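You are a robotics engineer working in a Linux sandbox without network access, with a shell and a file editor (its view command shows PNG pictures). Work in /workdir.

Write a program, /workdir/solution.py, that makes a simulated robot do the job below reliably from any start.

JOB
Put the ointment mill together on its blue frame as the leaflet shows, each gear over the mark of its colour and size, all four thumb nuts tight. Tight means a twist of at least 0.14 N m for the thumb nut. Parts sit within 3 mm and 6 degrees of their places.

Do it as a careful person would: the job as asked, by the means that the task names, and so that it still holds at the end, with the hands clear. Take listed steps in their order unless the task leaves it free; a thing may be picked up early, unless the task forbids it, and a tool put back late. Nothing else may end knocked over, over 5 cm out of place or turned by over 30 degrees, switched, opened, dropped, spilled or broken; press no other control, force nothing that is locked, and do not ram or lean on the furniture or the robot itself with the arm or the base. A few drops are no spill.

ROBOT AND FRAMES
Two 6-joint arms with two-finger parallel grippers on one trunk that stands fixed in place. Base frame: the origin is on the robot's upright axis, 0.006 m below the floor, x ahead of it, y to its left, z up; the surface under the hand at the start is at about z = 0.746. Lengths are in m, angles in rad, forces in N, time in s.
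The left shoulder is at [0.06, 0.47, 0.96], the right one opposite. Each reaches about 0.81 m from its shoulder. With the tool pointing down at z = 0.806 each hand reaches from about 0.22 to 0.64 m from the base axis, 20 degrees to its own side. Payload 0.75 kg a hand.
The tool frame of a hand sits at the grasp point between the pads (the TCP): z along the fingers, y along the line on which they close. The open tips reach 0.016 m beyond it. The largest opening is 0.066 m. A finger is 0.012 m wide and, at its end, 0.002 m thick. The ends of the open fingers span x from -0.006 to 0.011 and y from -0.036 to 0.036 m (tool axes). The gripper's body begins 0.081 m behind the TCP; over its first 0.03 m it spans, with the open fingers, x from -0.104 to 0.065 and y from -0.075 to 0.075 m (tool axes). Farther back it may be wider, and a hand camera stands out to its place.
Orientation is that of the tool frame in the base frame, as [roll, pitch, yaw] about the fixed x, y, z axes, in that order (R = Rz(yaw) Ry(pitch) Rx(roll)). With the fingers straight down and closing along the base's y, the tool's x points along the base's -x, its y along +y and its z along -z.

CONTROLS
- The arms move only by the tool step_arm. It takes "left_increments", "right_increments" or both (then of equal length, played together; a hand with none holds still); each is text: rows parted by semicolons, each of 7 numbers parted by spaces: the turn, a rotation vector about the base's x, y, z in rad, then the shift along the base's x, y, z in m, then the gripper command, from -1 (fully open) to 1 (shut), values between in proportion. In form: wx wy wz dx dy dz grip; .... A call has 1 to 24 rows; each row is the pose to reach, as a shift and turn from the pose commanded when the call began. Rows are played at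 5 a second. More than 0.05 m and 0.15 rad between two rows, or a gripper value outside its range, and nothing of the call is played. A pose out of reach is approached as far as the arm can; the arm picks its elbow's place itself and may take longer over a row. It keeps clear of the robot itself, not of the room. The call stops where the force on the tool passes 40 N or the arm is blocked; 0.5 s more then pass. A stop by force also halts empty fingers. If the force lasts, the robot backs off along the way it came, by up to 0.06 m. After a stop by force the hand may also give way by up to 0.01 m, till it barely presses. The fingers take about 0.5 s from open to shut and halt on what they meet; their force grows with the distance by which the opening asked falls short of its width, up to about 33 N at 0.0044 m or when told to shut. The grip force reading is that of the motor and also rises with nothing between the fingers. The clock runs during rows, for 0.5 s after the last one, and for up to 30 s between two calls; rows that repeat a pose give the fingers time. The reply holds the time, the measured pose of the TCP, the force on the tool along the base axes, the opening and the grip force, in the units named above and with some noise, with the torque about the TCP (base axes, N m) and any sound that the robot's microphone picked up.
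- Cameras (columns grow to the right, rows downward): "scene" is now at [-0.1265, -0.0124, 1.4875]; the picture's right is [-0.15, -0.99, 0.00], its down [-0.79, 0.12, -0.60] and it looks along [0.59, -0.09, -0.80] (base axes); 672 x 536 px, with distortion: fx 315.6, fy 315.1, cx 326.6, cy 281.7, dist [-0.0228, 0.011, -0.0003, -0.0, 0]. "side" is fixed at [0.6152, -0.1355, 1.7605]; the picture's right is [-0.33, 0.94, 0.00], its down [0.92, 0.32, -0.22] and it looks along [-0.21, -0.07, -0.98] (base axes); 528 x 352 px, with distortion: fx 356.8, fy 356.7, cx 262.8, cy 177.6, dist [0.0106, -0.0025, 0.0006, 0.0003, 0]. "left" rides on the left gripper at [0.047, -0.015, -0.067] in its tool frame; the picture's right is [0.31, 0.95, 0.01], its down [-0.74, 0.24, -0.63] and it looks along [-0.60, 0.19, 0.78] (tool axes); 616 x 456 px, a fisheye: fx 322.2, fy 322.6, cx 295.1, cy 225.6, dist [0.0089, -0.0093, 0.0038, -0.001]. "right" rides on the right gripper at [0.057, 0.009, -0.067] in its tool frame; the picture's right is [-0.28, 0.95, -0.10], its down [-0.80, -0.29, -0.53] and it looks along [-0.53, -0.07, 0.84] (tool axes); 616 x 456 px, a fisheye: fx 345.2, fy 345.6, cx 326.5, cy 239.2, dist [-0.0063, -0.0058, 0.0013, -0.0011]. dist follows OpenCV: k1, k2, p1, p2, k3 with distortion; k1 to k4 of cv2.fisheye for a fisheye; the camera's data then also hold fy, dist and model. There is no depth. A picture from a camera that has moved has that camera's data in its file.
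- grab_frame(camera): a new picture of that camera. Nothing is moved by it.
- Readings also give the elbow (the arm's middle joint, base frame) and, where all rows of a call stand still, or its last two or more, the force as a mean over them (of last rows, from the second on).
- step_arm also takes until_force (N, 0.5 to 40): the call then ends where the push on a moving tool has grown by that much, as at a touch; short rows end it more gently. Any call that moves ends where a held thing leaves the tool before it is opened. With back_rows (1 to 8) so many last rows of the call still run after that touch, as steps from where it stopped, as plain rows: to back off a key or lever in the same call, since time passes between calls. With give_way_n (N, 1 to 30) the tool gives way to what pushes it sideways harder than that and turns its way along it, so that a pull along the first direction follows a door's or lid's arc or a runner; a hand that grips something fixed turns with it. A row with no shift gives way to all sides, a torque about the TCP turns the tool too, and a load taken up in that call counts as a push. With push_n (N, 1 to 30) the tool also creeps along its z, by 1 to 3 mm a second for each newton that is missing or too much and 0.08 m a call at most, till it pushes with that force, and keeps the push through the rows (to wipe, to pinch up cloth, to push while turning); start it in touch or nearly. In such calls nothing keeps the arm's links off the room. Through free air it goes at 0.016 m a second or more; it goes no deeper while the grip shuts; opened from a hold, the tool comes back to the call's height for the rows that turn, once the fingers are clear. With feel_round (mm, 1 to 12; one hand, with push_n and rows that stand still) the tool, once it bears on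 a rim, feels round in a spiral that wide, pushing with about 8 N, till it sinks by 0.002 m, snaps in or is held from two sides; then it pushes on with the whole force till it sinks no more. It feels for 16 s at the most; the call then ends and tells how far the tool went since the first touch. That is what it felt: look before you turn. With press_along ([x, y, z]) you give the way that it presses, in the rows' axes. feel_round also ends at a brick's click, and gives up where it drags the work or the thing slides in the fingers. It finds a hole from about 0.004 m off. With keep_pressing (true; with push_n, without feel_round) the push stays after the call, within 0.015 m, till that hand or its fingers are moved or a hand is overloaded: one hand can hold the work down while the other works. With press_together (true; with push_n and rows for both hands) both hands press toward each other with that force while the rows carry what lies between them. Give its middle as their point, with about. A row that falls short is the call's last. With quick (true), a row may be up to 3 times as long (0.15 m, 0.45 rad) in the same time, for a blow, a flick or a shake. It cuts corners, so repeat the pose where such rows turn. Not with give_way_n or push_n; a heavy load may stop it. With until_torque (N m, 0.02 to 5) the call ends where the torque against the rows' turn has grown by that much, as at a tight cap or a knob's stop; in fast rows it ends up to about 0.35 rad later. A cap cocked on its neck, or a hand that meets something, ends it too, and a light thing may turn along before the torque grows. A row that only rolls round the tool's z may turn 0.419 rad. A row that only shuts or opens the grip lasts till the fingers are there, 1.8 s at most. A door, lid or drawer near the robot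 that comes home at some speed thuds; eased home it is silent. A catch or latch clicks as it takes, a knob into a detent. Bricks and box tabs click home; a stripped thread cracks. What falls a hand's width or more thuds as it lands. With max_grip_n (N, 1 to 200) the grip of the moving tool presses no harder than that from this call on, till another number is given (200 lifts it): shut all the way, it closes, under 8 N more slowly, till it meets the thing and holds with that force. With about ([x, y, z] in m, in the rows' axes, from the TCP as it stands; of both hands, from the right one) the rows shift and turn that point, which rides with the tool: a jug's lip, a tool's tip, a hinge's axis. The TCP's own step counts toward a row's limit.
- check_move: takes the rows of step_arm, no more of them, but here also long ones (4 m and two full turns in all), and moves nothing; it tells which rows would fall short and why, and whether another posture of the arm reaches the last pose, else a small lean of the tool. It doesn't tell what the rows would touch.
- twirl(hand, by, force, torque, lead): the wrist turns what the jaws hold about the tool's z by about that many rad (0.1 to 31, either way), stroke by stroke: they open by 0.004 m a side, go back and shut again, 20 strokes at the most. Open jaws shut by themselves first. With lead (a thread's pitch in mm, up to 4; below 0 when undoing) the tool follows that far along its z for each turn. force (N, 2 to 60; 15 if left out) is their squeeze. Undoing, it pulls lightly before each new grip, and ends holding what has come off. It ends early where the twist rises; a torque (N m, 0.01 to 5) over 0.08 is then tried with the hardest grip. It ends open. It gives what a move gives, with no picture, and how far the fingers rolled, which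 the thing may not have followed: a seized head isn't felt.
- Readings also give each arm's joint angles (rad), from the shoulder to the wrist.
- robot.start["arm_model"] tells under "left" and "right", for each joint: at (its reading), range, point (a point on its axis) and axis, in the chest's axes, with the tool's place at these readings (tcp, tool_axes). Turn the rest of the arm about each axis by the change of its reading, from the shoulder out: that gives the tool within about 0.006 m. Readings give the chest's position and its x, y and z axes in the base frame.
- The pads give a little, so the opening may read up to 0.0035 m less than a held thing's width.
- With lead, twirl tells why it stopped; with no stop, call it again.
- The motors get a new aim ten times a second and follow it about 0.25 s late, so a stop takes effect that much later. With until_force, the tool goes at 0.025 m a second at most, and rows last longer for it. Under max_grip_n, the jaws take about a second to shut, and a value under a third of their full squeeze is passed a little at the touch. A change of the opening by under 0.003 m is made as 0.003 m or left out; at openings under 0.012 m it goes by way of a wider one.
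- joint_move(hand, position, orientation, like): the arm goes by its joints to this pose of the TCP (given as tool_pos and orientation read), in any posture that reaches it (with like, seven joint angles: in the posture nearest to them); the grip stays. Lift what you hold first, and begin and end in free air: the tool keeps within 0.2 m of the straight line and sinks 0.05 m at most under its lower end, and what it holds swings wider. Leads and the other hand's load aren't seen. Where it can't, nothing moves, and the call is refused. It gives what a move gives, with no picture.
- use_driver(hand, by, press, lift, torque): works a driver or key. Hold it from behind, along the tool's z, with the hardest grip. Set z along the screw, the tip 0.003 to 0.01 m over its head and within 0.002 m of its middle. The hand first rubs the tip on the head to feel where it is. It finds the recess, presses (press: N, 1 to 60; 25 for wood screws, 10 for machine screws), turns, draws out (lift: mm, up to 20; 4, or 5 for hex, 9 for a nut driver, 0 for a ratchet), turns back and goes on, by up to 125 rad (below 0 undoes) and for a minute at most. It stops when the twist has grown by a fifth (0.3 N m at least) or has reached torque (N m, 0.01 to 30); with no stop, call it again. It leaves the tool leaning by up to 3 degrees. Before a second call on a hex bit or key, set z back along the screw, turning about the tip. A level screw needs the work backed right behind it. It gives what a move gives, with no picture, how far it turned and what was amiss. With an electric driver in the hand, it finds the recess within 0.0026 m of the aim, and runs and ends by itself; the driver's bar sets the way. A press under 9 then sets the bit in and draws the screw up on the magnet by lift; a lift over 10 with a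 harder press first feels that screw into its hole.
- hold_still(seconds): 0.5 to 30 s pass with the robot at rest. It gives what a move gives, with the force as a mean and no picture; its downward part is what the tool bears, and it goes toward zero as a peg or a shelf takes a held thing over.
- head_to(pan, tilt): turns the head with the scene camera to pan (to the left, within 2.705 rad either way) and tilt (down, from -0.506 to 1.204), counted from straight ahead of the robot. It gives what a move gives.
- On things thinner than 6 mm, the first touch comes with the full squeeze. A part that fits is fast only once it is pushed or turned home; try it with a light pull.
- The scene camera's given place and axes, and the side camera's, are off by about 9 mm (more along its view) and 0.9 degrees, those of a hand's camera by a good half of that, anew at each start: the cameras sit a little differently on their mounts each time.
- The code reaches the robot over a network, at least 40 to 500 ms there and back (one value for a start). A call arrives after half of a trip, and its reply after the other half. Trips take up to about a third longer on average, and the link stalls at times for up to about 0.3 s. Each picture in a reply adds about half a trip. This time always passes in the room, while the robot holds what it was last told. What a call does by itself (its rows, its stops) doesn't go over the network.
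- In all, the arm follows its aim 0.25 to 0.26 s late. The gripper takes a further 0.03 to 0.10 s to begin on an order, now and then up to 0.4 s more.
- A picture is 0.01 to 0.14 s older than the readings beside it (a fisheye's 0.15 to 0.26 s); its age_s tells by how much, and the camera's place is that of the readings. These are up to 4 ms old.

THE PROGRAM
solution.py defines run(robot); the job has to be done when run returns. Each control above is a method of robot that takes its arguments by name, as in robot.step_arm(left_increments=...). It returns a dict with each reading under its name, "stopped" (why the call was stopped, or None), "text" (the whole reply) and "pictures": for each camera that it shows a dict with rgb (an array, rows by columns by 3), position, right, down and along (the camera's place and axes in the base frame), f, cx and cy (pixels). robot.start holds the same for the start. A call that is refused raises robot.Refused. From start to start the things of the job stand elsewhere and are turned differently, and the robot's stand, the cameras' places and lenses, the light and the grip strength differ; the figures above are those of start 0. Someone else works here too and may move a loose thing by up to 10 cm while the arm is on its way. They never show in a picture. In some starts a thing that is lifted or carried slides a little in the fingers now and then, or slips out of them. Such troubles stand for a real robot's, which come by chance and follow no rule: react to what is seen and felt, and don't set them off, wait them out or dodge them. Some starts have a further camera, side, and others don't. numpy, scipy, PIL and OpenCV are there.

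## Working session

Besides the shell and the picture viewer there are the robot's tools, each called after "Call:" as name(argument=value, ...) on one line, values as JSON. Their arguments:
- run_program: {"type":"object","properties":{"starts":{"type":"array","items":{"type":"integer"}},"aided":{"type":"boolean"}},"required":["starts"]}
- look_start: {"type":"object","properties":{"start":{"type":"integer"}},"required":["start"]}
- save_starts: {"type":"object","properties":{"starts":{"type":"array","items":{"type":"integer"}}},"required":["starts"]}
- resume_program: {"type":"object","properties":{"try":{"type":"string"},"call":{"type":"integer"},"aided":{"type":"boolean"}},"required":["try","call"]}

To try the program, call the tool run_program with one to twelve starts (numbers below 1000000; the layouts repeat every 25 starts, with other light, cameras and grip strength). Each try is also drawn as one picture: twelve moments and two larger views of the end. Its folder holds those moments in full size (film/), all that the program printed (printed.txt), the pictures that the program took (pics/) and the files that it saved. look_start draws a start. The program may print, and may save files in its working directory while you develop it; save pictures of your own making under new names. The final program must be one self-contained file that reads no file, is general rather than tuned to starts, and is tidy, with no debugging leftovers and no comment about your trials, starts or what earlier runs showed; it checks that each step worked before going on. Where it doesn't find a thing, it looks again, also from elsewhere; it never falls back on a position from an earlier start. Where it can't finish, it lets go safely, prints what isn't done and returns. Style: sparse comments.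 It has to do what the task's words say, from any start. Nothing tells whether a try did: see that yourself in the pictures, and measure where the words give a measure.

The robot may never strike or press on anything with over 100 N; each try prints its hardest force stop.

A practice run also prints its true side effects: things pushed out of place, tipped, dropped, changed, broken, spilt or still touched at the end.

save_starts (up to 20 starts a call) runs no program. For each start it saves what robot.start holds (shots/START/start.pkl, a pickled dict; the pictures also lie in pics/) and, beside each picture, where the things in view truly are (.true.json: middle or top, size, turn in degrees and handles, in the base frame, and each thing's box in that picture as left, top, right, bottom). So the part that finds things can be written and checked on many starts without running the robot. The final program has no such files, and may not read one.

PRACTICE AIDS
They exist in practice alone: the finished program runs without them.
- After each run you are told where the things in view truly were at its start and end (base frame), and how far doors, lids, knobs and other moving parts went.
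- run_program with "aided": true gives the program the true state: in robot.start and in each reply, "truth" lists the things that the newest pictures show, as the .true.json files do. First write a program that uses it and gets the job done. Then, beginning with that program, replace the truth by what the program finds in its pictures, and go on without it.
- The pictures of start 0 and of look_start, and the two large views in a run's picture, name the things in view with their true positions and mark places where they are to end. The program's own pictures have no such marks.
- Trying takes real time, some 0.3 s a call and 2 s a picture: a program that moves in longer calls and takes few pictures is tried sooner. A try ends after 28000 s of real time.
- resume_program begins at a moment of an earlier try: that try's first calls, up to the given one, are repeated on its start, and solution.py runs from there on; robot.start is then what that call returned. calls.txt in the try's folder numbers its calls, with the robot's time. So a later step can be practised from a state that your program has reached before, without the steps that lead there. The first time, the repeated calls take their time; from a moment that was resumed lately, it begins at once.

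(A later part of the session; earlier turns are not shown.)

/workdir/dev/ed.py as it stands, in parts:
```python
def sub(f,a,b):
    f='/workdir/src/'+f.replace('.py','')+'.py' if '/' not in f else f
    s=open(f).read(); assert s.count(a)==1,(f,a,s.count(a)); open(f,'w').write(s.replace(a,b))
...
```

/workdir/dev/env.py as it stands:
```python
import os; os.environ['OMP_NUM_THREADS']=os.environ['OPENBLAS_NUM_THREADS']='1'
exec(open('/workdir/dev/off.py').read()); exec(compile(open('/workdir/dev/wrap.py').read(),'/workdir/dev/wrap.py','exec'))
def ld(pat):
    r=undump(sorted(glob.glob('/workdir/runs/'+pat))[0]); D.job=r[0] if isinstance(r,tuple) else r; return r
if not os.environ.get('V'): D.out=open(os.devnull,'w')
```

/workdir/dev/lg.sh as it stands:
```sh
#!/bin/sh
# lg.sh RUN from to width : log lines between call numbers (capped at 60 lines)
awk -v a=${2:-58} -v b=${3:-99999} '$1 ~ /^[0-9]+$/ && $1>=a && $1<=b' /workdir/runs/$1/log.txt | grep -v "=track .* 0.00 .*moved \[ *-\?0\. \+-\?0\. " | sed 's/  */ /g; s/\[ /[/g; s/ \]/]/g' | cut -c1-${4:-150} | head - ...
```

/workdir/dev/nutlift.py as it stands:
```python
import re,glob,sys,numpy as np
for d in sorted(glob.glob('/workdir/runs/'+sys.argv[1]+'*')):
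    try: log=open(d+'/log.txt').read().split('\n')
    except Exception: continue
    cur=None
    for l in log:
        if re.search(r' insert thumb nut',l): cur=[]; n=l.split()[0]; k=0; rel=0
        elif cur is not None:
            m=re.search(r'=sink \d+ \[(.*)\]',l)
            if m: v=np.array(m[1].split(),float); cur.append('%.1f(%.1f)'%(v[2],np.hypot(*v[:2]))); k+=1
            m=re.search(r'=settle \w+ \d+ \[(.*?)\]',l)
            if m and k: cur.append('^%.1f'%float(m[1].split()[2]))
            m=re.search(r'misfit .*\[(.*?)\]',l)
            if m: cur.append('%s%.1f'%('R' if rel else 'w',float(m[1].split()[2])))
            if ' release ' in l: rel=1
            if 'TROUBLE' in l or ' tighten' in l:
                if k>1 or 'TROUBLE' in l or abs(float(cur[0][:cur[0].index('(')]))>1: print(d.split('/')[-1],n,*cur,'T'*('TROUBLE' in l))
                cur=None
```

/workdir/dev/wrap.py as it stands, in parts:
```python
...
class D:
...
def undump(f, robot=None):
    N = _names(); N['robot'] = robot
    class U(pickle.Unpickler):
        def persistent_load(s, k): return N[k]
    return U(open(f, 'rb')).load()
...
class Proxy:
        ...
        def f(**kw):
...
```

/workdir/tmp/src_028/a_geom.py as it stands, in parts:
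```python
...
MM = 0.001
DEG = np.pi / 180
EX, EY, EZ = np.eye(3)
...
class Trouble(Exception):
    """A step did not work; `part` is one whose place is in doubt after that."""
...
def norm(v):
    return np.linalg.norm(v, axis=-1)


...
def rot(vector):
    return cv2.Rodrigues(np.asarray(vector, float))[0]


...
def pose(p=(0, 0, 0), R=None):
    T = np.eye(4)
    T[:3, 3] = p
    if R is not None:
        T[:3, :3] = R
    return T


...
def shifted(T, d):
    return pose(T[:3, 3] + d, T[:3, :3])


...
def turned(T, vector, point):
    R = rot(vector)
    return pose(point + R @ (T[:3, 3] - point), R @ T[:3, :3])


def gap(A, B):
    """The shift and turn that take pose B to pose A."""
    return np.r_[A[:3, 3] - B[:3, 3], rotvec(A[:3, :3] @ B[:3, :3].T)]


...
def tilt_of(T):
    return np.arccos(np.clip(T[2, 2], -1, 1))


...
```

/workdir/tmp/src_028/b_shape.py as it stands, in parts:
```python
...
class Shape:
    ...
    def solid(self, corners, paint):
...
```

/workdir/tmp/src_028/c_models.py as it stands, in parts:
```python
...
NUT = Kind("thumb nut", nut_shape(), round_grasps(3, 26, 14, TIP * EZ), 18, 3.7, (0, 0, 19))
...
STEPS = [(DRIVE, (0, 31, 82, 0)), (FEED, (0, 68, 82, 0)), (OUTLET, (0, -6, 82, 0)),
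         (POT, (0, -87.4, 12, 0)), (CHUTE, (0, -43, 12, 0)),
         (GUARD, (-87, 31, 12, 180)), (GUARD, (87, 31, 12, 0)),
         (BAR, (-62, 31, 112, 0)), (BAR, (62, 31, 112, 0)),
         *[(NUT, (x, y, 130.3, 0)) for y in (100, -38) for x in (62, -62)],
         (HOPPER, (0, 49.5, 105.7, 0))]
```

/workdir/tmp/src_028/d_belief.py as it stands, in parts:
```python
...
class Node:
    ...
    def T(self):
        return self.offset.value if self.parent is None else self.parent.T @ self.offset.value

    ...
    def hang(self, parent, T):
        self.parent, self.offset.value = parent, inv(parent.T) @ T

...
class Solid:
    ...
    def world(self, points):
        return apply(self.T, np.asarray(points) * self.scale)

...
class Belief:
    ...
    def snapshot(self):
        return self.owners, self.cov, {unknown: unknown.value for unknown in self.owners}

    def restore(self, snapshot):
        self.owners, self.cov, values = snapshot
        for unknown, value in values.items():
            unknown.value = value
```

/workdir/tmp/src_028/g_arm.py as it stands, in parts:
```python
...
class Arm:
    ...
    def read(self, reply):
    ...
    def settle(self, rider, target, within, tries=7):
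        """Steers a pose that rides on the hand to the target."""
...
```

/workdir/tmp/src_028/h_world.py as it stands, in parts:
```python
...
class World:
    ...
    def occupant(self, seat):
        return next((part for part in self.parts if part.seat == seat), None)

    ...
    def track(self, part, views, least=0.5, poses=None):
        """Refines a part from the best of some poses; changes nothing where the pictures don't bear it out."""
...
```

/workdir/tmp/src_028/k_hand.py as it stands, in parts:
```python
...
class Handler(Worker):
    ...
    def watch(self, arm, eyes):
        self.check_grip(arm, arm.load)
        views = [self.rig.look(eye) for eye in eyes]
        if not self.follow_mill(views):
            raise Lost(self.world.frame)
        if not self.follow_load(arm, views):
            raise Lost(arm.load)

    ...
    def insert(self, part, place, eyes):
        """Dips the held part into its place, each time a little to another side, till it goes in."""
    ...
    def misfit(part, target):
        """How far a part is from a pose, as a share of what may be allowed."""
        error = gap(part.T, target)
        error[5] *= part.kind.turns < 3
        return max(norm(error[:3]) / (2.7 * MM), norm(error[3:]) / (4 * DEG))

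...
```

```bash
cd /workdir; diff -r src tmp/src_028 && echo same; grep -n "insert thumb nut\|TROUBLE" runs/028_start229/log.txt | head -12 | cut -c1-150; dev/lg.sh 028_start229 770 925 150 70
```

```text
same
153:  64   156       TROUBLE sight the thumb nut is not where it was
1319: 572   966    TROUBLE travel the guard is not where it was
1508: 607  1052     TROUBLE reach_for the right hand's fingers don't get to their place
1635: 627  1082      TROUBLE settle the right hand can't get to its place
1919: 877  1455   insert thumb nut . (left,right)
1928: 904  1491     TROUBLE settle the left hand can't get to its place
1936: 906  1495     TROUBLE travel the thumb nut is not where it was
2204: 992  1722   insert thumb nut . (left,right)
2218:1030  1770     TROUBLE settle the left hand can't get to its place
2378:1103  1926   insert thumb nut . (left,right)
2389:1138  1972     TROUBLE settle the left hand can't get to its place
2549:1208  2126   insert thumb nut . (left,right)
 771 1306 =settle True 2 [-0.3 0.1 -0. -0.2 0.1 0.] b [3 -22 -10 1 -2 1] q3 0.83
 772 1307 =settle False 1 [1.1 1. 1.8 -0. -0.3 0.1] b [3 -21 -10 0 0 2] q3 0.83
 775 1311 =settle True 3 [0.3 0.4 0.2 -0.6 0.2 -0.1] b [2 -23 -6 2 0 1] q3 0.82
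 775 1311 =settle True 0 [0.3 0.4 0.2 -0.6 0.2 -0.1] b [2 -23 -6 2 0 1] q3 0.82
 776 1312 =set_grip right 0.00 17.20
 779 1315 =track clamp bar 0.67 ['0.70/137'] moved [0. -0.5 -1.4 -1.1 -1.9 0.5] 
 779 1315 fit_in clamp bar (62,31,112,0)
 780 1322 =travel right [339.4 -90.9 906.3]@-67 [-0.8 -2.4 -0.7 -1.1 0.8 0.3]
 780 1322 =vantage left [435.7 42.9 981.7]@-120
 781 1325 =travel left [435.7 42.9 981.7]@-120 [-9.5 5.8 -1.5 1.5 1.8 0.4]
 784 1326 =follow_mill True ['0.79/1449'] [-0. -0.2 0.2 -0. -0.1 0.2] [0.3 -0.3 0.6 -0. 0. 0.1] 
 784 1326 =track clamp bar 0.75 ['0.76/318'] moved [0. 0.1 1.2 -0. 1.3 -0.] 
 784 1326 insert clamp bar . (right,left)
 786 1330 =settle True 2 [0.5 0.6 0.8 -0.8 0.5 -0.1] b [0 -20 -6 0 1 3] q3 1.25
 789 1332 =follow_mill True ['0.80/1320'] [-0.3 0.1 0. 0. 0.1 -0.] [0. 0. 0.1 0. 0. -0.] 
 789 1332 =track clamp bar 0.78 ['0.80/319'] moved [0. 0.4 0.4 1.1 0.3 -0.3] 
 794 1340 =settle False 5 [-0.3 1.1 0.7 -0.4 0.2 -0.1] b [-1 -20 -7 2 1 -4] q3 1.25
 803 1350 =sink 9 [0.8 0.5 2.8 -0.4 0.4 0.1] Fz 11.10
 805 1353 =settle True 2 [0.1 0. -0.7 0.5 -0.4 -0.1] b [-1 -22 -7 2 1 -5] q3 1.28
 814 1364 =sink 9 [0.7 0.7 2.8 -0.4 0.7 0.1] Fz 9.20
 817 1368 =settle True 3 [0.1 -0.2 0.7 0.5 -0.5 0.] b [0 -20 -8 3 2 -3] q3 1.28
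 826 1379 =sink 9 [0.5 -0. 2.4 -0.5 0.4 0.1] Fz 11.00
 829 1380 =follow_mill True ['0.79/1055'] [-0.1 -0.1 -0.3 -0. -0.1 0.1] [0. 0.2 -0.1 0. 0. -0.] 
 829 1380 =track clamp bar 0.79 ['0.80/286'] moved [-0.3 0.1 0.5 0.5 3.8 -0.1] 
 829 1380 misfit clamp bar 1.18 [-0.6 0.2 3.1 -4.3 -0.1 -0.]
 831 1385 =settle True 2 [0.2 -0.2 -0.5 -0.8 0.8 0.] b [1 -23 -7 0 1 0] q3 1.28
 834 1386 =follow_mill True ['0.78/1264'] [-0.3 0.3 0.3 0. 0. -0.] [-0. 0. 0.1 0. 0. -0.] 
 834 1386 =track clamp bar 0.81 ['0.82/314'] moved [-0. 0. -0.1 0.1 -0.2 0.1] 
 837 1392 =settle True 3 [-0.1 -0.1 -0.4 -0.6 0.4 0.1] b [0 -17 -11 1 5 2] q3 1.29
 847 1404 =sink 10 [0.5 0.9 -0.3 -0.3 0.1 -0.] Fz 10.20
 850 1406 =follow_mill True ['0.79/1020'] [0.2 -0. -0.1 0. -0. 0.] [0.1 0. -0. 0. 0. -0.] 
 850 1406 =track clamp bar 0.79 ['0.81/286'] moved [-0.4 -0. 0.3 0.1 0. -0.1] 
 850 1406 misfit clamp bar 0.25 [-0.6 0.4 0.1 -0.2 -0.2 -0.1]
 850 1406 release clamp bar frame [335.8 -90.9 848.7]@-91
 852 1410 =set_grip right 22.82 23.00
 856 1414 =follow_mill True ['0.78/1282'] [-0.4 -0.1 0.2 0. 0. 0.1] [-0.2 -0. 0. 0. 0. 0.] 
 856 1414 =track clamp bar 0.83 ['0.85/322'] moved [0.7 0. -0.1 -1.6 0.4 -0.3] 
 856 1414 misfit clamp bar 0.41 [-0.1 0.6 -0.1 -0.4 -1.6 -0.3]
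 856 1414 install thumb nut (62,100,130.3000,0)
 856 1414 search_table thumb nut
 856 1414 misfit thumb nut 123.60 [-66.6 300.3 -129.5 -0. -0. -9.2]
 856 1414 =best_carry thumb nut <left c0.7 lean30 drop0>
 856 1414 =best_carry thumb nut <left c0.7 lean30 drop0>
 856 1414 =best_carry thumb nut <left c0.7 lean30 drop0>
 856 1414 =best_carry thumb nut <left c0.7 lean30 drop0>
 856 1414 pick thumb nut <left c0.7 lean30 drop0>
 856 1414 reach_for thumb nut <left c0.7 lean30 drop0>
 857 1420 =travel left [387.9 279.8 806.5]@-70 [-4.5 1.1 -3.9 1.2 1.1 0.]
 859 1421 =track thumb nut 0.75 ['0.84/54', 'p0.87'] moved [0.4 0.1 0. -0. -0. -0.] 
 861 1424 =settle True 2 [-0.8 0.6 0.2 -0.3 -0.4 0.] b [8 -13 -9 -4 0 8] q3 1.43
 863 1426 =track thumb nut 0.66 ['0.73/53', 'p0.87'] moved [-0.2 -0.1 0. 0. 0. 0.] 
 864 1427 =settle True 1 [0. 0. 1.1 -0.9 -0.9 -0.2] b [8 -10 -12 -5 4 9] q3 1.44
 865 1428 =settle False 1 [-2.7 2.2 0.9 0. 0.1 0.2] b [8 -7 -17 -4 4 10] q3 1.43
 866 1430 =settle True 1 [-0.7 -0.1 -0.2 -0.7 -0.6 -0.] b [8 -8 -16 -4 3 11] q3 1.43
 866 1430 =settle True 0 [-0.7 -0.1 -0.2 -0.7 -0.6 -0.] b [8 -8 -16 -4 3 11] q3 1.43
 867 1431 =set_grip left 0.00 24.60
 870 1434 =track thumb nut 0.59 ['0.66/54'] moved [-0.6 -0. 0.1 0.3 3.6 0.7] 
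 870 1434 fit_in thumb nut (62,100,130.3000,0)
 871 1438 =travel right [330. -450. 1060.]@0 [1.1 -0.2 1.4 -0.3 0.7 0.2]
 873 1448 =travel left [398.4 -86.3 904.5]@125 [-7.3 7.5 8.5 0.9 1.3 -0.3]
 873 1448 =vantage right [483.1 -172.3 950.]@-178
 874 1454 =travel right [483.1 -172.3 950.]@-178 [-3.6 -2.9 3.2 -1. 1.2 -0.7]
 877 1455 =follow_mill True ['0.71/1411'] [-0.1 -0.8 0.2 -0.1 0.1 0.2] [0.6 0.1 0.2 0. -0. 0.1] 
 877 1455 =track thumb nut 0.55 ['0.58/118'] moved [-0.1 0.1 -0.6 0.8 -0. 0.1] 
 877 1455 insert thumb nut . (left,right)
 879 1459 =settle True 2 [0.5 -0.2 1.4 0.1 -0.4 0.1] b [2 -6 -27 14 6 -5] q3 0.71
 882 1461 =follow_mill True ['0.71/1206'] [-0.2 -0.1 0. 0. 0.1 0.1] [0.1 -0.1 0. -0. 0. 0.] 
 882 1461 =track thumb nut 0.61 ['0.64/118'] moved [0. 0.2 0.7 0.8 0.8 -0.] 
 887 1469 =settle False 5 [0.8 -0.1 -1.9 1.4 0.9 0.2] b [2 -10 -22 9 1 -1] q3 0.70
 891 1474 =sink 4 [0.1 -0.4 2.1 0.5 0.2 -0.2] Fz 5.40
```

```bash
cd /workdir && python3 dev/nutlift.py "02[3-8]" | cut -c1-190 | tail -60
```

```text
023_start11 857 3.5(1.0) ^-0.6 -0.4(0.6) w-0.5 R-0.4 
023_start15 829 3.1(1.2) ^1.0 -0.1(0.8) w-0.1 R-0.2 
023_start2 823 1.4(0.5) w1.1 R1.4 
023_start2 937 1.1(0.2) w1.3 R1.1 
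023_start2 1045 1.5(0.5) w1.4 R1.4 
023_start3 850 3.8(2.1) ^-1.2 0.0(0.6) w-0.5 R-0.5 
024_start16 712 1.1(0.6) w0.9 R1.0 
024_start16 1042 1.1(0.9) w1.5 R1.3 
024_start18 699 3.9(2.2) ^-0.5 0.9(0.6) w0.5 R0.5 
024_start19 831 1.3(0.8) w1.6 R1.4 
024_start19 942 1.5(0.5) w1.6 R1.4 
024_start19 1052 4.1(1.0) ^0.0 4.1(1.8) ^-1.4 3.4(0.7) ^2.0 ^-0.4 4.4(2.0) ^-0.1 2.2(0.4) ^0.8 3.9(1.6) ^2.0 ^0.1 4.2(1.3) ^0.4 1.8(0.4) w1.6 R1.7 
024_start19 1229 2.1(0.4) ^0.6 2.3(0.3) ^-0.7 2.4(0.1) ^1.4 ^0.9 2.0(0.4) ^-0.9 4.2(0.9) ^0.9 1.9(0.1) ^-0.3 ^1.5 4.2(0.8) ^1.7 2.0(1.2) ^1.3 1.9(0.6) ^1.6 ^-1.1 3.9(0.7) ^-0.0 1.8(0.7) w1.3
024_start21 631 2.0(1.2) ^-0.6 2.4(1.8) ^-1.0 4.4(0.2) ^-1.1 ^1.8 1.6(0.8) w1.6 R1.5 
024_start21 878 1.5(0.6) w1.5 R1.4 
024_start21 983 1.8(0.3) ^0.2 1.8(0.5) ^0.9 1.6(0.3) w1.5 R1.4 
026_start1 1112 2.7(0.7) ^-0.4 -0.6(0.4) w-0.5 R-0.6 
026_start11 2169 1.1(1.0) w1.0 T
026_start17 1553 -1.2(0.6) w-0.8 R-0.8 
026_start18 707 6.0(0.3) ^-0.6 4.7(0.9) ^-0.7 4.5(0.5) ^1.3 ^-0.2 0.4(0.4) w0.4 R0.3 
026_start2 1013 1.4(0.8) w1.1 R1.0 
026_start2 1127 1.3(0.2) w1.4 R1.1 
026_start2 1239 1.5(0.6) w1.3 R1.2 
026_start2 1350 1.8(0.5) ^1.3 1.8(0.2) ^-0.6 1.7(0.3) ^-0.6 ^0.9 1.7(0.5) w1.5 R1.5 
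026_start20 1159 1.4(0.2) w0.8 R1.1 
026_start24 827 4.2(2.7) ^2.3 1.2(0.7) w0.4 R0.3 
027_start203 950 3.2(0.7) ^0.5 3.6(2.6) ^1.3 -0.6(0.1) w-0.0 R-0.1 
027_start205 854 0.8(1.1) w2.8 ^-0.0 2.5(0.8) ^-0.7 -0.1(0.8) w0.7 R0.6 
027_start206 737 2.3(0.4) ^0.3 -0.1(0.8) w-0.4 R-0.2 
027_start209 912 3.6(2.4) ^-0.6 -0.3(0.4) w-0.4 R-0.3 
027_start209 1028 3.3(1.1) ^-0.8 4.9(0.1) ^-1.5 -1.2(0.4) w-0.7 R-0.3 
027_start210 766 2.8(0.5) ^0.8 2.8(1.0) ^0.1 2.9(1.0) ^-0.8 ^-0.4 1.2(0.2) w1.0 R1.0 
027_start210 1127 1.2(0.2) w1.3 R1.2 
028_start211 716 0.6(1.4) w0.8 T
028_start211 811 1.4(1.0) w1.7 T
028_start211 1090 1.3(0.4) w1.7 R-0.3 
028_start212 747 3.6(2.0) ^0.2 -0.5(0.4) w-0.6 R-0.5 
028_start213 838 3.8(2.5) ^-0.6 0.7(0.3) w0.0 R0.4 
028_start214 650 3.9(1.3) ^-1.6 3.8(1.1) ^0.2 3.3(1.1) ^-1.2 ^1.2 3.2(0.2) ^0.7 0.0(0.4) w0.0 R0.0 
028_start215 648 3.9(1.9) ^-0.2 -0.1(0.6) w-0.3 R-0.3 
028_start216 750 2.0(0.9) ^-1.1 1.0(0.4) w0.9 R1.1 
028_start216 871 1.2(0.1) w1.1 R1.2 
028_start216 1077 1.1(0.4) w1.5 R1.4 
028_start229 877 2.1(0.4) ^-4.3 2.1(0.2) T
028_start229 992 11.6(1.8) ^3.8 10.3(1.6) ^2.8 8.7(0.7) ^-1.0 T
028_start229 1103 14.1(2.4) ^6.9 13.5(1.7) ^6.8 13.5(1.3) T
028_start229 1208 12.2(1.9) ^5.5 12.1(1.8) ^5.1 11.7(2.3) ^-8.5 ^-7.3 -0.1(4.6) w0.0 R0.3 
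028_start229 1401 1.3(0.1) w1.2 R0.9 
```

```bash
cd /workdir && cat > dev/nutsize.py <<'E'
exec(open('/workdir/dev/env.py').read())
rows=[]
for d in sorted(glob.glob('/workdir/runs/02[2-9]*')+glob.glob('/workdir/runs/03*')):
    try: log=open(d+'/log.txt').read().split('\n'); job=undump(d+'/end.pkl')
    except Exception as e: continue
    cur=None; R=[];S=[];top=[];T=[];B=[]
    for l in log:
        if ' insert thumb nut' in l: cur=[]; rel=0
        m=re.search(r'misfit clamp bar .*\[(.*?)\]',l)
        if m and abs(float(m[1].split()[2]))<3: B.append(float(m[1].split()[2]))
        if cur is not None:
            m=re.search(r'=sink \d+ \[(.*)\]',l)
            if m: cur.append(float(m[1].split()[2]))
            if ' release ' in l and cur: rel=1; S.append(cur[-1]); top+=cur[:-1]
            if ' tighten' in l: rel=2
            m=re.search(r'misfit .*\[(.*?)\]',l)
            if m and rel==1: R.append(float(m[1].split()[2]))
            if m and rel==2: T.append(float(m[1].split()[2])); cur=None
            if 'TROUBLE' in l: cur=None
    if R: rows.append((job.world.size,d.split('/')[-1],S,R,T,top[:5]))
for r in sorted(rows): print('%.3f'%r[0],r[1],'sink %.1f seen %.1f tight %.1f'%tuple(np.median(x) if x else 9 for x in r[2:5]),r[5])
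E
python3 dev/nutsize.py; dev/lg.sh 028_start229 891 921 150 14
```

```text
0.918 026_start1 sink -0.4 seen -0.6 tight 0.2 [2.7]
0.918 023_start1 sink -0.6 seen -0.5 tight 0.4 []
0.922 022_start6 sink -0.1 seen -0.1 tight 0.9 []
0.923 027_start206 sink -0.1 seen -0.1 tight 0.7 [2.3]
0.923 027_start205 sink 0.6 seen 0.6 tight 0.6 [0.8, 2.5]
0.924 023_start5 sink 0.6 seen 0.7 tight 0.9 []
0.926 026_start2 sink 1.4 seen 1.1 tight 0.9 [1.8, 1.8, 1.7]
0.926 023_start2 sink 1.2 seen 1.4 tight 0.7 []
0.928 027_start209 sink -0.7 seen -0.3 tight 0.3 [3.6, 3.3, 4.9]
0.928 023_start9 sink -0.5 seen -0.2 tight 0.8 []
0.935 027_start210 sink 1.1 seen 1.0 tight 0.9 [2.8, 2.8, 2.9]
0.935 022_start10 sink 0.9 seen 0.9 tight 0.6 [3.8]
0.936 026_start23 sink -0.5 seen -0.2 tight 0.9 []
0.936 028_start213 sink 0.7 seen 0.4 tight 0.8 [3.8]
0.941 023_start3 sink -0.1 seen -0.2 tight 0.7 [3.8]
0.941 024_start21 sink 1.6 seen 1.4 tight 0.9 [2.0, 2.4, 4.4, 1.8, 1.8]
0.941 022_start3 sink 0.3 seen -0.4 tight 1.0 []
0.942 027_start203 sink 0.0 seen -0.1 tight 0.8 [3.2, 3.6]
0.945 026_start20 sink 0.8 seen 1.0 tight 0.8 []
0.948 026_start18 sink 0.5 seen 0.3 tight 0.6 [6.0, 4.7, 4.5]
0.949 024_start18 sink 0.9 seen 0.5 tight 9.0 [3.9]
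0.952 026_start24 sink 0.5 seen 0.6 tight 0.7 [4.2]
0.954 028_start212 sink -0.5 seen -0.4 tight 0.9 [3.6]
0.955 022_start12 sink -0.2 seen -0.3 tight 1.2 []
0.956 022_start7 sink -0.2 seen -0.2 tight 1.1 [3.6]
0.957 027_start207 sink -0.3 seen -0.2 tight 0.9 []
0.962 028_start216 sink 1.1 seen 1.2 tight 0.8 [2.0]
0.963 024_start16 sink 1.0 seen 1.0 tight 0.8 []
0.972 028_start215 sink -0.2 seen -0.2 tight 0.5 [3.9]
0.973 023_start15 sink -0.2 seen -0.2 tight 0.5 [3.1]
0.979 028_start211 sink 0.4 seen -0.2 tight 0.4 []
0.982 026_start11 sink -0.3 seen 0.0 tight 0.8 []
0.982 023_start11 sink -0.2 seen -0.2 tight 0.9 [3.5]
0.982 028_start217 sink -0.6 seen -0.5 tight 0.6 []
0.985 026_start17 sink -0.7 seen -0.6 tight 0.6 []
0.986 028_start214 sink 0.4 seen 0.3 tight 0.8 [3.9, 3.8, 3.3, 3.2]
0.987 024_start19 sink 1.6 seen 1.4 tight 0.8 [4.1, 4.1, 3.4, 4.4, 2.2]
0.990 028_start229 sink 1.0 seen 0.9 tight 0.6 [12.2, 12.1, 11.7]
0.990 022_start4 sink 1.2 seen 1.2 tight 1.2 []
 891 1474 =sink 4 [0.1 -0.4 2.1 0.5 0.2 -0.2] Fz 5.40
 896 1480 =settle False 5 [-0.1 0.2 -4.3 0.5 0.1 -0.4] b [2 -23 -24 8 9 -15] q3 0.75
 899 1484 =sink 3 [-0.1 -0.2 2.1 0.3 0.2 0.1] Fz 3.70
 904 1491 !! step_arm stopped in row 2 (left hand): the force on the tool passed its limit at 40 N (the readings are from after the stop); the command
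 904 1491 TROUBLE settle the left hand can't get to its place
 904 1491 recover the left hand can't get to its place
 904 1491 let_go left
 904 1491 =best_carry thumb nut <left c0.4 lean30 drop0>
 904 1491 =ferry thumb nut <left c0.4 lean30 drop0>
 904 1491 set_down thumb nut [380. 280.5 737.5]@-0
 905 1493 !! step_arm stopped in row 5 (left hand): the force on the tool passed its limit at 40 N (the readings are from after the stop); the command
 906 1495 !! step_arm stopped in row 5 (left hand): the held thing left the tool; the commanded pose is now the measured one
 906 1495 TROUBLE travel the thumb nut is not where it was
 907 1497 =set_grip left 33.74 33.90
```

```bash
cd /workdir && dev/lg.sh 028_start211 716 840 150 400 | grep -v "^ *[0-9]* *[0-9]* =track thumb nut 0.00\|=settle\|best_carry\|=travel" | awk '{k=$1; c[k]++; if (c[k]<=4) print}' | head -70; grep -n "=find" runs/028_start211/log.txt | tail -5 | cut -c1-200
```

```text
 716 978 =follow_mill True ['0.76/1255'] [0.1 -0.7 -0.1 -0.1 -0. 0.] [0.2 0.1 0.2 -0. 0. -0.] 
 716 978 =track thumb nut 0.71 ['0.75/121'] moved [0.3 0.1 -0.1 -0.4 1.8 0.] 
 716 978 insert thumb nut . (right,left)
 720 981 =follow_mill True ['0.76/1207'] [-0.1 -0.3 -0.1 -0. -0. 0.] [0. 0.1 0. -0. 0. -0.] 
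 720 981 =track thumb nut 0.70 ['0.73/121'] moved [-0.2 -0. 0. -0.2 0.4 -0.] 
 727 989 =sink 6 [1.3 0.5 0.6 -0.3 0.5 0.2] Fz 9.20
 730 990 =follow_mill True ['0.76/1138'] [0.2 0.1 -0.2 -0. -0. -0.] [0.2 0.1 0.1 -0. 0. -0.] 
 730 990 =track thumb nut 0.64 ['0.68/109'] moved [-1.3 -0.4 0.1 -5.7 16. 0.6] 
 730 990 misfit thumb nut 4.41 [-0.2 -0.2 0.8 -16.7 5.7 0.7]
 732 994 !! step_arm heard: thud | stopped in row 1 (right hand): the held thing left the tool; the commanded pose is now the measured one
 732 994 TROUBLE settle the right hand can't get to its place
 732 994 recover the right hand can't get to its place
 732 994 let_go left
 733 995 =set_grip right 33.45 33.00
 734 997 regain thumb nut
 734 997 search_table thumb nut
 745 1015 =track thumb nut 0.30 ['0.32/133', 'p0.81'] moved [8.1 4.3 0.4 0. -0.1 -0.1] 
 745 1015 =track thumb nut 0.32 ['0.34/106', 'p0.95'] moved [9.1 2.3 0.1 -0. -0. 0.] 
 745 1015 =track thumb nut 0.30 ['0.34/55', 'p0.67'] moved [5.3 0.4 -0. 0. -0. 0.] 
 745 1015 =track thumb nut 0.37 ['0.40/72', 'p0.76'] moved [23.1 -4.7 0.3 0. -0. 0.] 
 764 1055 =track thumb nut 0.32 ['0.62/89', 'p0.35'] moved [-2.8 4.3 -0.1 -0. -0. -0.] 
 764 1055 =track thumb nut 0.38 ['0.50/32', 'p0.58'] moved [-11.2 -0.7 -0.1 -0. 0. 0.] 
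 764 1055 =track thumb nut 0.32 ['0.56/38', 'p0.43'] moved [-9.8 0.8 -0. -0. 0. 0.] 
 764 1055 =track thumb nut 0.35 ['0.59/35', 'p0.45'] moved [-11.2 4.7 -0.2 0. 0.1 0.1] 
 774 1091 =track thumb nut 0.31 ['0.33/133', 'p0.82'] moved [-1. -0.9 0.3 0.1 0. -0.] 
 774 1091 =track thumb nut 0.31 ['0.34/64', 'p1.00'] moved [-0.4 4.9 0.1 0. -0. -0.] 
 774 1091 =track thumb nut 0.30 ['0.66/17', 'p0.40'] moved [-12.7 -0.4 -0.2 -0. 0.1 0.1] 
 774 1091 =track thumb nut 0.46 ['0.59/19', 'p0.67'] moved [-12.2 0.6 -0.2 -0. 0.1 0.1] 
 792 1127 =track thumb nut 0.34 ['0.35/140', 'p0.92'] moved [9.6 2.9 0. -0. -0. 0.] 
 792 1127 =track thumb nut 0.33 ['0.56/37', 'p0.44'] moved [-10.9 -2.9 -0.3 -0. 0. 0.] 
 792 1127 =track thumb nut 0.31 ['0.62/33', 'p0.38'] moved [-12.8 -20.7 -0.5 -0.1 0. 0.1] 
 792 1127 =track thumb nut 0.38 ['0.63/33', 'p0.46'] moved [-11.4 -1.8 -0.1 0. 0.1 0.1] 
 795 1150 =track thumb nut 0.65 ['0.71/64', 'p1.00'] moved [6.3 0.5 -0.4 -0. 0. 0.] 
 798 1153 =track thumb nut 0.60 ['0.65/65', 'p0.95'] moved [0.1 0.4 -0.8 -0. 0.1 0.] 
 803 1158 =set_grip right 0.00 23.60
 806 1161 =track thumb nut 0.39 ['0.43/54'] moved [2.9 1. -4.1 1.5 11.1 0.3] 
 806 1161 fit_in thumb nut (62,100,130.3000,0)
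 807 1167 =vantage left [386.4 0.5 968.]@-137
 811 1172 =follow_mill True ['0.79/1578'] [0.2 -0.9 -0.1 -0. -0.1 0.2] [-0.2 -0.4 -0.1 -0. 0. 0.1] 
 811 1172 =track thumb nut 0.48 ['0.50/118'] moved [-1.6 -2. 1.1 -2.7 2.9 -0.1] 
 811 1172 insert thumb nut . (right,left)
 815 1176 =follow_mill True ['0.79/1426'] [0.2 -0.1 -0.1 0.1 -0.1 0.1] [0. -0.1 -0.1 -0. 0. 0.] 
 815 1176 =track thumb nut 0.49 ['0.52/116'] moved [0.1 -0.1 0.2 1. -1.3 -0.2] 
 821 1183 =sink 4 [0.6 0.8 1.4 -0.4 0.3 -0.1] Fz 8.60
 824 1184 =follow_mill True ['0.79/1335'] [0.2 0.1 -0.1 0. -0. -0.] [-0. -0.1 -0.1 -0. -0. 0.] 
 824 1184 =track thumb nut 0.47 ['0.49/117'] moved [-0.2 -0.3 0.3 -0.4 -0.1 0.3] 
 824 1184 misfit thumb nut 0.68 [0.5 0.1 1.7 -0.4 0.8 0.2]
 824 1184 release thumb nut frame [404.8 -163.6 860.2]@49
 826 1187 =set_grip right 38.45 38.60
 830 1190 =follow_mill True ['0.80/1531'] [-0.1 -0.2 0.1 -0. -0. 0.1] [-0.1 -0.1 0. -0. 0. 0.] 
 830 1190 TROUBLE fit_in the thumb nut is not where it was
 830 1190 recover the thumb nut is not where it was
 830 1190 let_go left
 840 1207 search_table thumb nut
3057:1057  1609   =find thumb nut
3120:1071  1650    =find thumb nut [566.9  59.9 732.2]@0 [614.1 -55.  745.8]@-72
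3916:1280  1982    =find thumb nut [613.9 -52.9 746.9]@-101
4811:1319  2068      =find thumb nut [ 459.7 -308.1  743.9]@101
5648:1360  2157      =find thumb nut [ 466.7 -268.7  732.3]@-0
```

```bash
cd /workdir && cat > dev/nutflip.py <<'E'
exec(open('/workdir/dev/env.py').read())
for d in sorted(glob.glob('/workdir/runs/'+sys.argv[1]+'*')):
    log=open(d+'/log.txt').read().split('\n'); out=[]
    cnt={}
    for l in log:
        if '=track' in l: n=int(l.split()[0]); cnt.setdefault(n,[]).append('thumb nut' in l)
    for n,c in cnt.items():
        if len(c)>3 or not c[-1]: continue
        job,a,k=undump(d+'/st/%04d_track.pkl'%n); D.job=job; w=job.world; part,views=a[:2]
        where='T' if part.parent is w.table else 'F' if part.parent is w.frame else 'H%d'%len(views)
        if where=='F': continue
        h=16.2 if where=='T' else 21.2
        over=part.T@pose(EZ*h*MM*w.size,rot(EX*np.pi)); s=[]
        for T in (part.T,over):
            b=w.belief.snapshot(); s.append(w.track(part,views,0.01,[T])); w.belief.restore(b)
        out.append((where,n,*s))
    print(d[-12:],*['%s n%d %.2f(%.2f) d %.2f..%.2f |'%(k,len(r),np.mean(r[:,0]),r[:,0].min(),(r[:,0]-r[:,1]).min(),(r[:,0]-r[:,1]).max()) for k in ('T','H1','H2') for r in [np.array([o[2:] for o in out if o[0]==k])] if len(r)],['%s %d %.2f %.2f'%o for o in out if o[2]-o[3]<0.04],flush=True)
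E
(timeout 550 python3 dev/nutflip.py 028 > tmp/nf1.txt 2>&1 & timeout 550 python3 dev/nutflip.py 027 > tmp/nf2.txt 2>&1; wait); cut -c1-420 tmp/nf1.txt tmp/nf2.txt
```

```text
028_start211 T n23 0.68(0.00) d -0.05..0.35 | H1 n14 0.60(0.39) d -0.14..0.29 | H2 n18 0.60(0.47) d -0.16..0.27 | ['T 795 0.65 0.68', 'T 798 0.60 0.65', 'H1 806 0.39 0.53', 'H2 811 0.48 0.59', 'H2 815 0.49 0.64', 'H2 824 0.47 0.62', 'T 1060 0.00 0.00', 'H1 1084 0.52 0.49']
028_start212 T n14 0.69(0.61) d 0.22..0.40 | H1 n8 0.59(0.54) d 0.09..0.22 | H2 n12 0.65(0.57) d 0.16..0.29 | []
028_start213 T n8 0.71(0.62) d 0.25..0.41 | H1 n4 0.62(0.49) d 0.06..0.29 | H2 n12 0.65(0.56) d 0.15..0.31 | []
028_start214 T n9 0.64(0.00) d 0.00..0.35 | H1 n4 0.64(0.56) d 0.15..0.22 | H2 n13 0.68(0.60) d 0.14..0.25 | ['T 618 0.00 0.00']
028_start215 T n11 0.69(0.58) d 0.19..0.42 | H1 n6 0.62(0.56) d 0.08..0.27 | H2 n12 0.67(0.59) d 0.16..0.29 | []
028_start216 T n17 0.68(0.62) d 0.21..0.39 | H1 n10 0.60(0.54) d 0.02..0.31 | H2 n12 0.70(0.65) d 0.16..0.32 | ['H1 111 0.54 0.52']
028_start217 T n11 0.73(0.61) d 0.25..0.40 | H1 n6 0.61(0.55) d 0.08..0.25 | H2 n12 0.66(0.62) d 0.16..0.27 | []
028_start229 T n19 0.65(0.00) d 0.00..0.41 | H1 n10 0.57(0.40) d 0.04..0.33 | H2 n17 0.61(0.41) d 0.03..0.27 | ['T 64 0.00 0.00', 'H2 1265 0.41 0.38']
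027_start203 T n11 0.77(0.70) d 0.20..0.40 | H1 n6 0.65(0.62) d 0.04..0.32 | H2 n12 0.69(0.62) d 0.17..0.30 | []
027_start204 []
027_start205 T n8 0.73(0.69) d 0.24..0.34 | H1 n4 0.64(0.55) d -0.02..0.26 | H2 n13 0.66(0.60) d 0.12..0.37 | ['H1 618 0.55 0.57']
027_start206 T n12 0.67(0.00) d 0.00..0.38 | H1 n6 0.63(0.54) d 0.07..0.25 | H2 n12 0.66(0.58) d 0.13..0.26 | ['T 706 0.00 0.00']
027_start207 T n11 0.69(0.58) d 0.23..0.46 | H1 n6 0.60(0.50) d 0.15..0.28 | H2 n12 0.65(0.52) d 0.14..0.29 | []
027_start208 []
027_start209 T n14 0.72(0.65) d 0.24..0.41 | H1 n8 0.63(0.53) d 0.09..0.31 | H2 n12 0.65(0.54) d 0.11..0.26 | []
027_start210 T n14 0.74(0.70) d 0.23..0.41 | H1 n8 0.66(0.51) d 0.08..0.29 | H2 n13 0.70(0.59) d 0.13..0.31 | []
```

```bash
cd /workdir && diff -r src tmp/src_028 && cat dev/ed.py && cat > tmp/ed1.py <<'E'
import sys; sys.path.insert(0,'/workdir/dev')
from ed import sub, redef
sub('h_world','''            return [self.T] + [T for T in rolled if tilt_of(T) < 135 * DEG]
''','''            return [self.T] + [T for T in rolled if tilt_of(T) < 135 * DEG]
        if self.kind is NUT and abs(self.T[2, 2]) > 0.95:
            return [self.T, turned(self.T, self.T[:3, 0] * np.pi, self.solid().middle)]
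''')
sub('h_world','''    def forget(self, part):
''','''    def let_fall(self, part):
        """A part that has left the hand is first looked for in the free seat below it, if there is one."""
        part.hang(self.table, part.T)
        for seat in (seat for kind, seat in STEPS if kind is part.kind and not self.occupant(seat)):
            place = self.place(part, seat, part.T).T
            if norm(gap(place, part.T)[:2]) < 0.025:
                part.hang(self.frame, place)

    def forget(self, part):
''')
sub('l_job','''            part.hang(world.table, part.T)
            arm.load = None''','''            world.let_fall(part)
            arm.load = None''')
sub('k_hand','''        for attempt in range(15):
            if attempt % 3 == 0:
                arm.settle(part, shifted(place.T, EZ * (entry + 6 * MM)), 1.2 * MM)
                self.watch(arm, eyes)
''','''        for attempt in range(15):
            if attempt % 3 == 0 or norm(gap(part.T, place.T)[3:5]) > 4 * DEG:
                arm.settle(part, shifted(place.T, EZ * (entry + 6 * MM)), 1.2 * MM)
                self.watch(arm, eyes)
''')
sub('k_hand','''            if height < drop + min(2.5 * MM, entry / 2):
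                self.watch(arm, eyes)
                if self.misfit(part, shifted(place.T, EZ * np.clip(height, 0, drop))) < 1:
                    return
''','''            if height < drop + min(2.5 * MM, entry * (0.62 if attempt else 0.5)):
                self.watch(arm, eyes)
                if self.misfit(part, shifted(place.T, EZ * np.clip(height, 0, drop))) < 1:
                    return
            low = part.T
            arm.settle(part, shifted(low, EZ * max(entry + 4 * MM - height, 3 * MM)), 1.5 * MM, 4)
            # A nut that doesn't come up again has caught its thread.
            if part.kind is NUT and height < entry and part.T[2, 3] < low[2, 3] + 1.5 * MM:
                return
''')
sub('c_models','18, 3.7, (0, 0, 19))','18, 3.2, (0, 0, 19))')
sub('c_models','6.3 * MM, 1.0 * MM','6.2 * MM, 1.0 * MM')
sub('c_models','130.3','130.8')
sub('j_work','''        for turn, (place, count, fallen) in enumerate(rounds):
''','''        for turn, (place, count, fallen) in enumerate(rounds + [(place, 6, True) for place in places]):
''')
sub('j_work','''raise Trouble(f"a {wanted.name} is not to be found")''','''raise LookupError(f"a {wanted.name} is not to be found")''')
E
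python3 tmp/ed1.py; diff -r src tmp/src_028 | grep -c '^<'; cat src/a_geom.py | sed -n 1,114p; grep -n "THREAD" src/*.py
```

```text
def sub(f,a,b):
    f='/workdir/src/'+f.replace('.py','')+'.py' if '/' not in f else f
    s=open(f).read(); assert s.count(a)==1,(f,a,s.count(a)); open(f,'w').write(s.replace(a,b))
def redef(f,name,new):
    """replace a function or method by name"""
    import ast
    f='/workdir/src/'+f.replace('.py','')+'.py' if '/' not in f else f; s=open(f).read(); N=[n for n in ast.walk(ast.parse(s)) if isinstance(n,ast.FunctionDef) and n.name==name]; assert len(N)==1,(f,name,len(N))
    n=N[0]; L=s.split('\n'); a=min([n.lineno]+[d.lineno for d in n.decorator_list])-1
    L[a:n.end_lineno+(not new)]=new.strip('\n').split('\n') if new else []; open(f,'w').write('\n'.join(L))
23
"""Assembles the ointment mill: fits 3D models of the parts to the pictures and steers each part home by sight."""
import contextlib
import copy
import itertools
from collections import namedtuple

import cv2
import numpy as np
from scipy.spatial import ConvexHull
from scipy.spatial.transform import Rotation

MM = 0.001
DEG = np.pi / 180
EX, EY, EZ = np.eye(3)
HANDS = ("left", "right")
OTHER = {"left": "right", "right": "left"}


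class Trouble(Exception):
    """A step did not work; `part` is one whose place is in doubt after that."""

    def __init__(self, text, part=None):
        super().__init__(text)
        self.part = part


# ---------------------------------------------------------------- poses

def norm(v):
    return np.linalg.norm(v, axis=-1)


def unit(v):
    v = np.asarray(v, float)
    return v / np.maximum(norm(v), 1e-12)[..., None]


def capped(v, length):
    return v * min(1.0, length / max(norm(v), 1e-12))


def wrap(angle):
    return (angle + np.pi) % (2 * np.pi) - np.pi


def rot(vector):
    return cv2.Rodrigues(np.asarray(vector, float))[0]


def rotvec(R):
    return Rotation.from_matrix(R[:3, :3]).as_rotvec()


def pose(p=(0, 0, 0), R=None):
    T = np.eye(4)
    T[:3, 3] = p
    if R is not None:
        T[:3, :3] = R
    return T


def flat_pose(x, y, z, yaw):
    return pose((x, y, z), rot(EZ * yaw))


def inv(T):
    return pose(-T[:3, :3].T @ T[:3, 3], T[:3, :3].T)


def apply(T, points):
    return np.asarray(points, float) @ T[:3, :3].T + T[:3, 3]


def shifted(T, d):
    return pose(T[:3, 3] + d, T[:3, :3])


def nudged(T, step):
    return pose(T[:3, 3] + step[:3], rot(step[3:]) @ T[:3, :3])


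def turned(T, vector, point):
    R = rot(vector)
    return pose(point + R @ (T[:3, 3] - point), R @ T[:3, :3])


def gap(A, B):
    """The shift and turn that take pose B to pose A."""
    return np.r_[A[:3, 3] - B[:3, 3], rotvec(A[:3, :3] @ B[:3, :3].T)]


def line(A, B, spacing):
    """Poses from A, which is left out, to B."""
    step = gap(B, A)
    count = int(max(norm(step[:3]) / spacing, norm(step[3:]) / 0.1)) + 1
    return [nudged(A, step * (i + 1) / count) for i in range(count)]


def yaw_of(T):
    return np.arctan2(T[1, 0] - T[0, 1], T[0, 0] + T[1, 1])


def tilt_of(T):
    return np.arccos(np.clip(T[2, 2], -1, 1))


def swing(a, b):
    """The shortest turn from direction a to direction b."""
    axis = np.cross(a, b)
    if norm(axis) < 1e-9:
        return np.zeros(3) if a @ b > 0 else np.pi * unit(np.cross(a, np.eye(3)[np.argmin(abs(a))]))
    return unit(axis) * np.arctan2(norm(axis), a @ b)


src/c_models.py:248:THREAD, PITCH, TIGHT = 6.2 * MM, 1.0 * MM, 0.205
src/h_world.py:89:        return Node(self.frame, inv(self.frame.T) @ seated @ flat_pose(0, 0, -THREAD * self.size * part.tight, turn))
src/l_job.py:164:        arm, spot = carry.arm, Node(place, pose(EZ * (0.027 - THREAD * world.size), carry.grasp.R))
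src/l_job.py:172:        self.screw_down(nut, carry, spot.T[:3, 3], place.T[2, 3] - THREAD * world.size)
```

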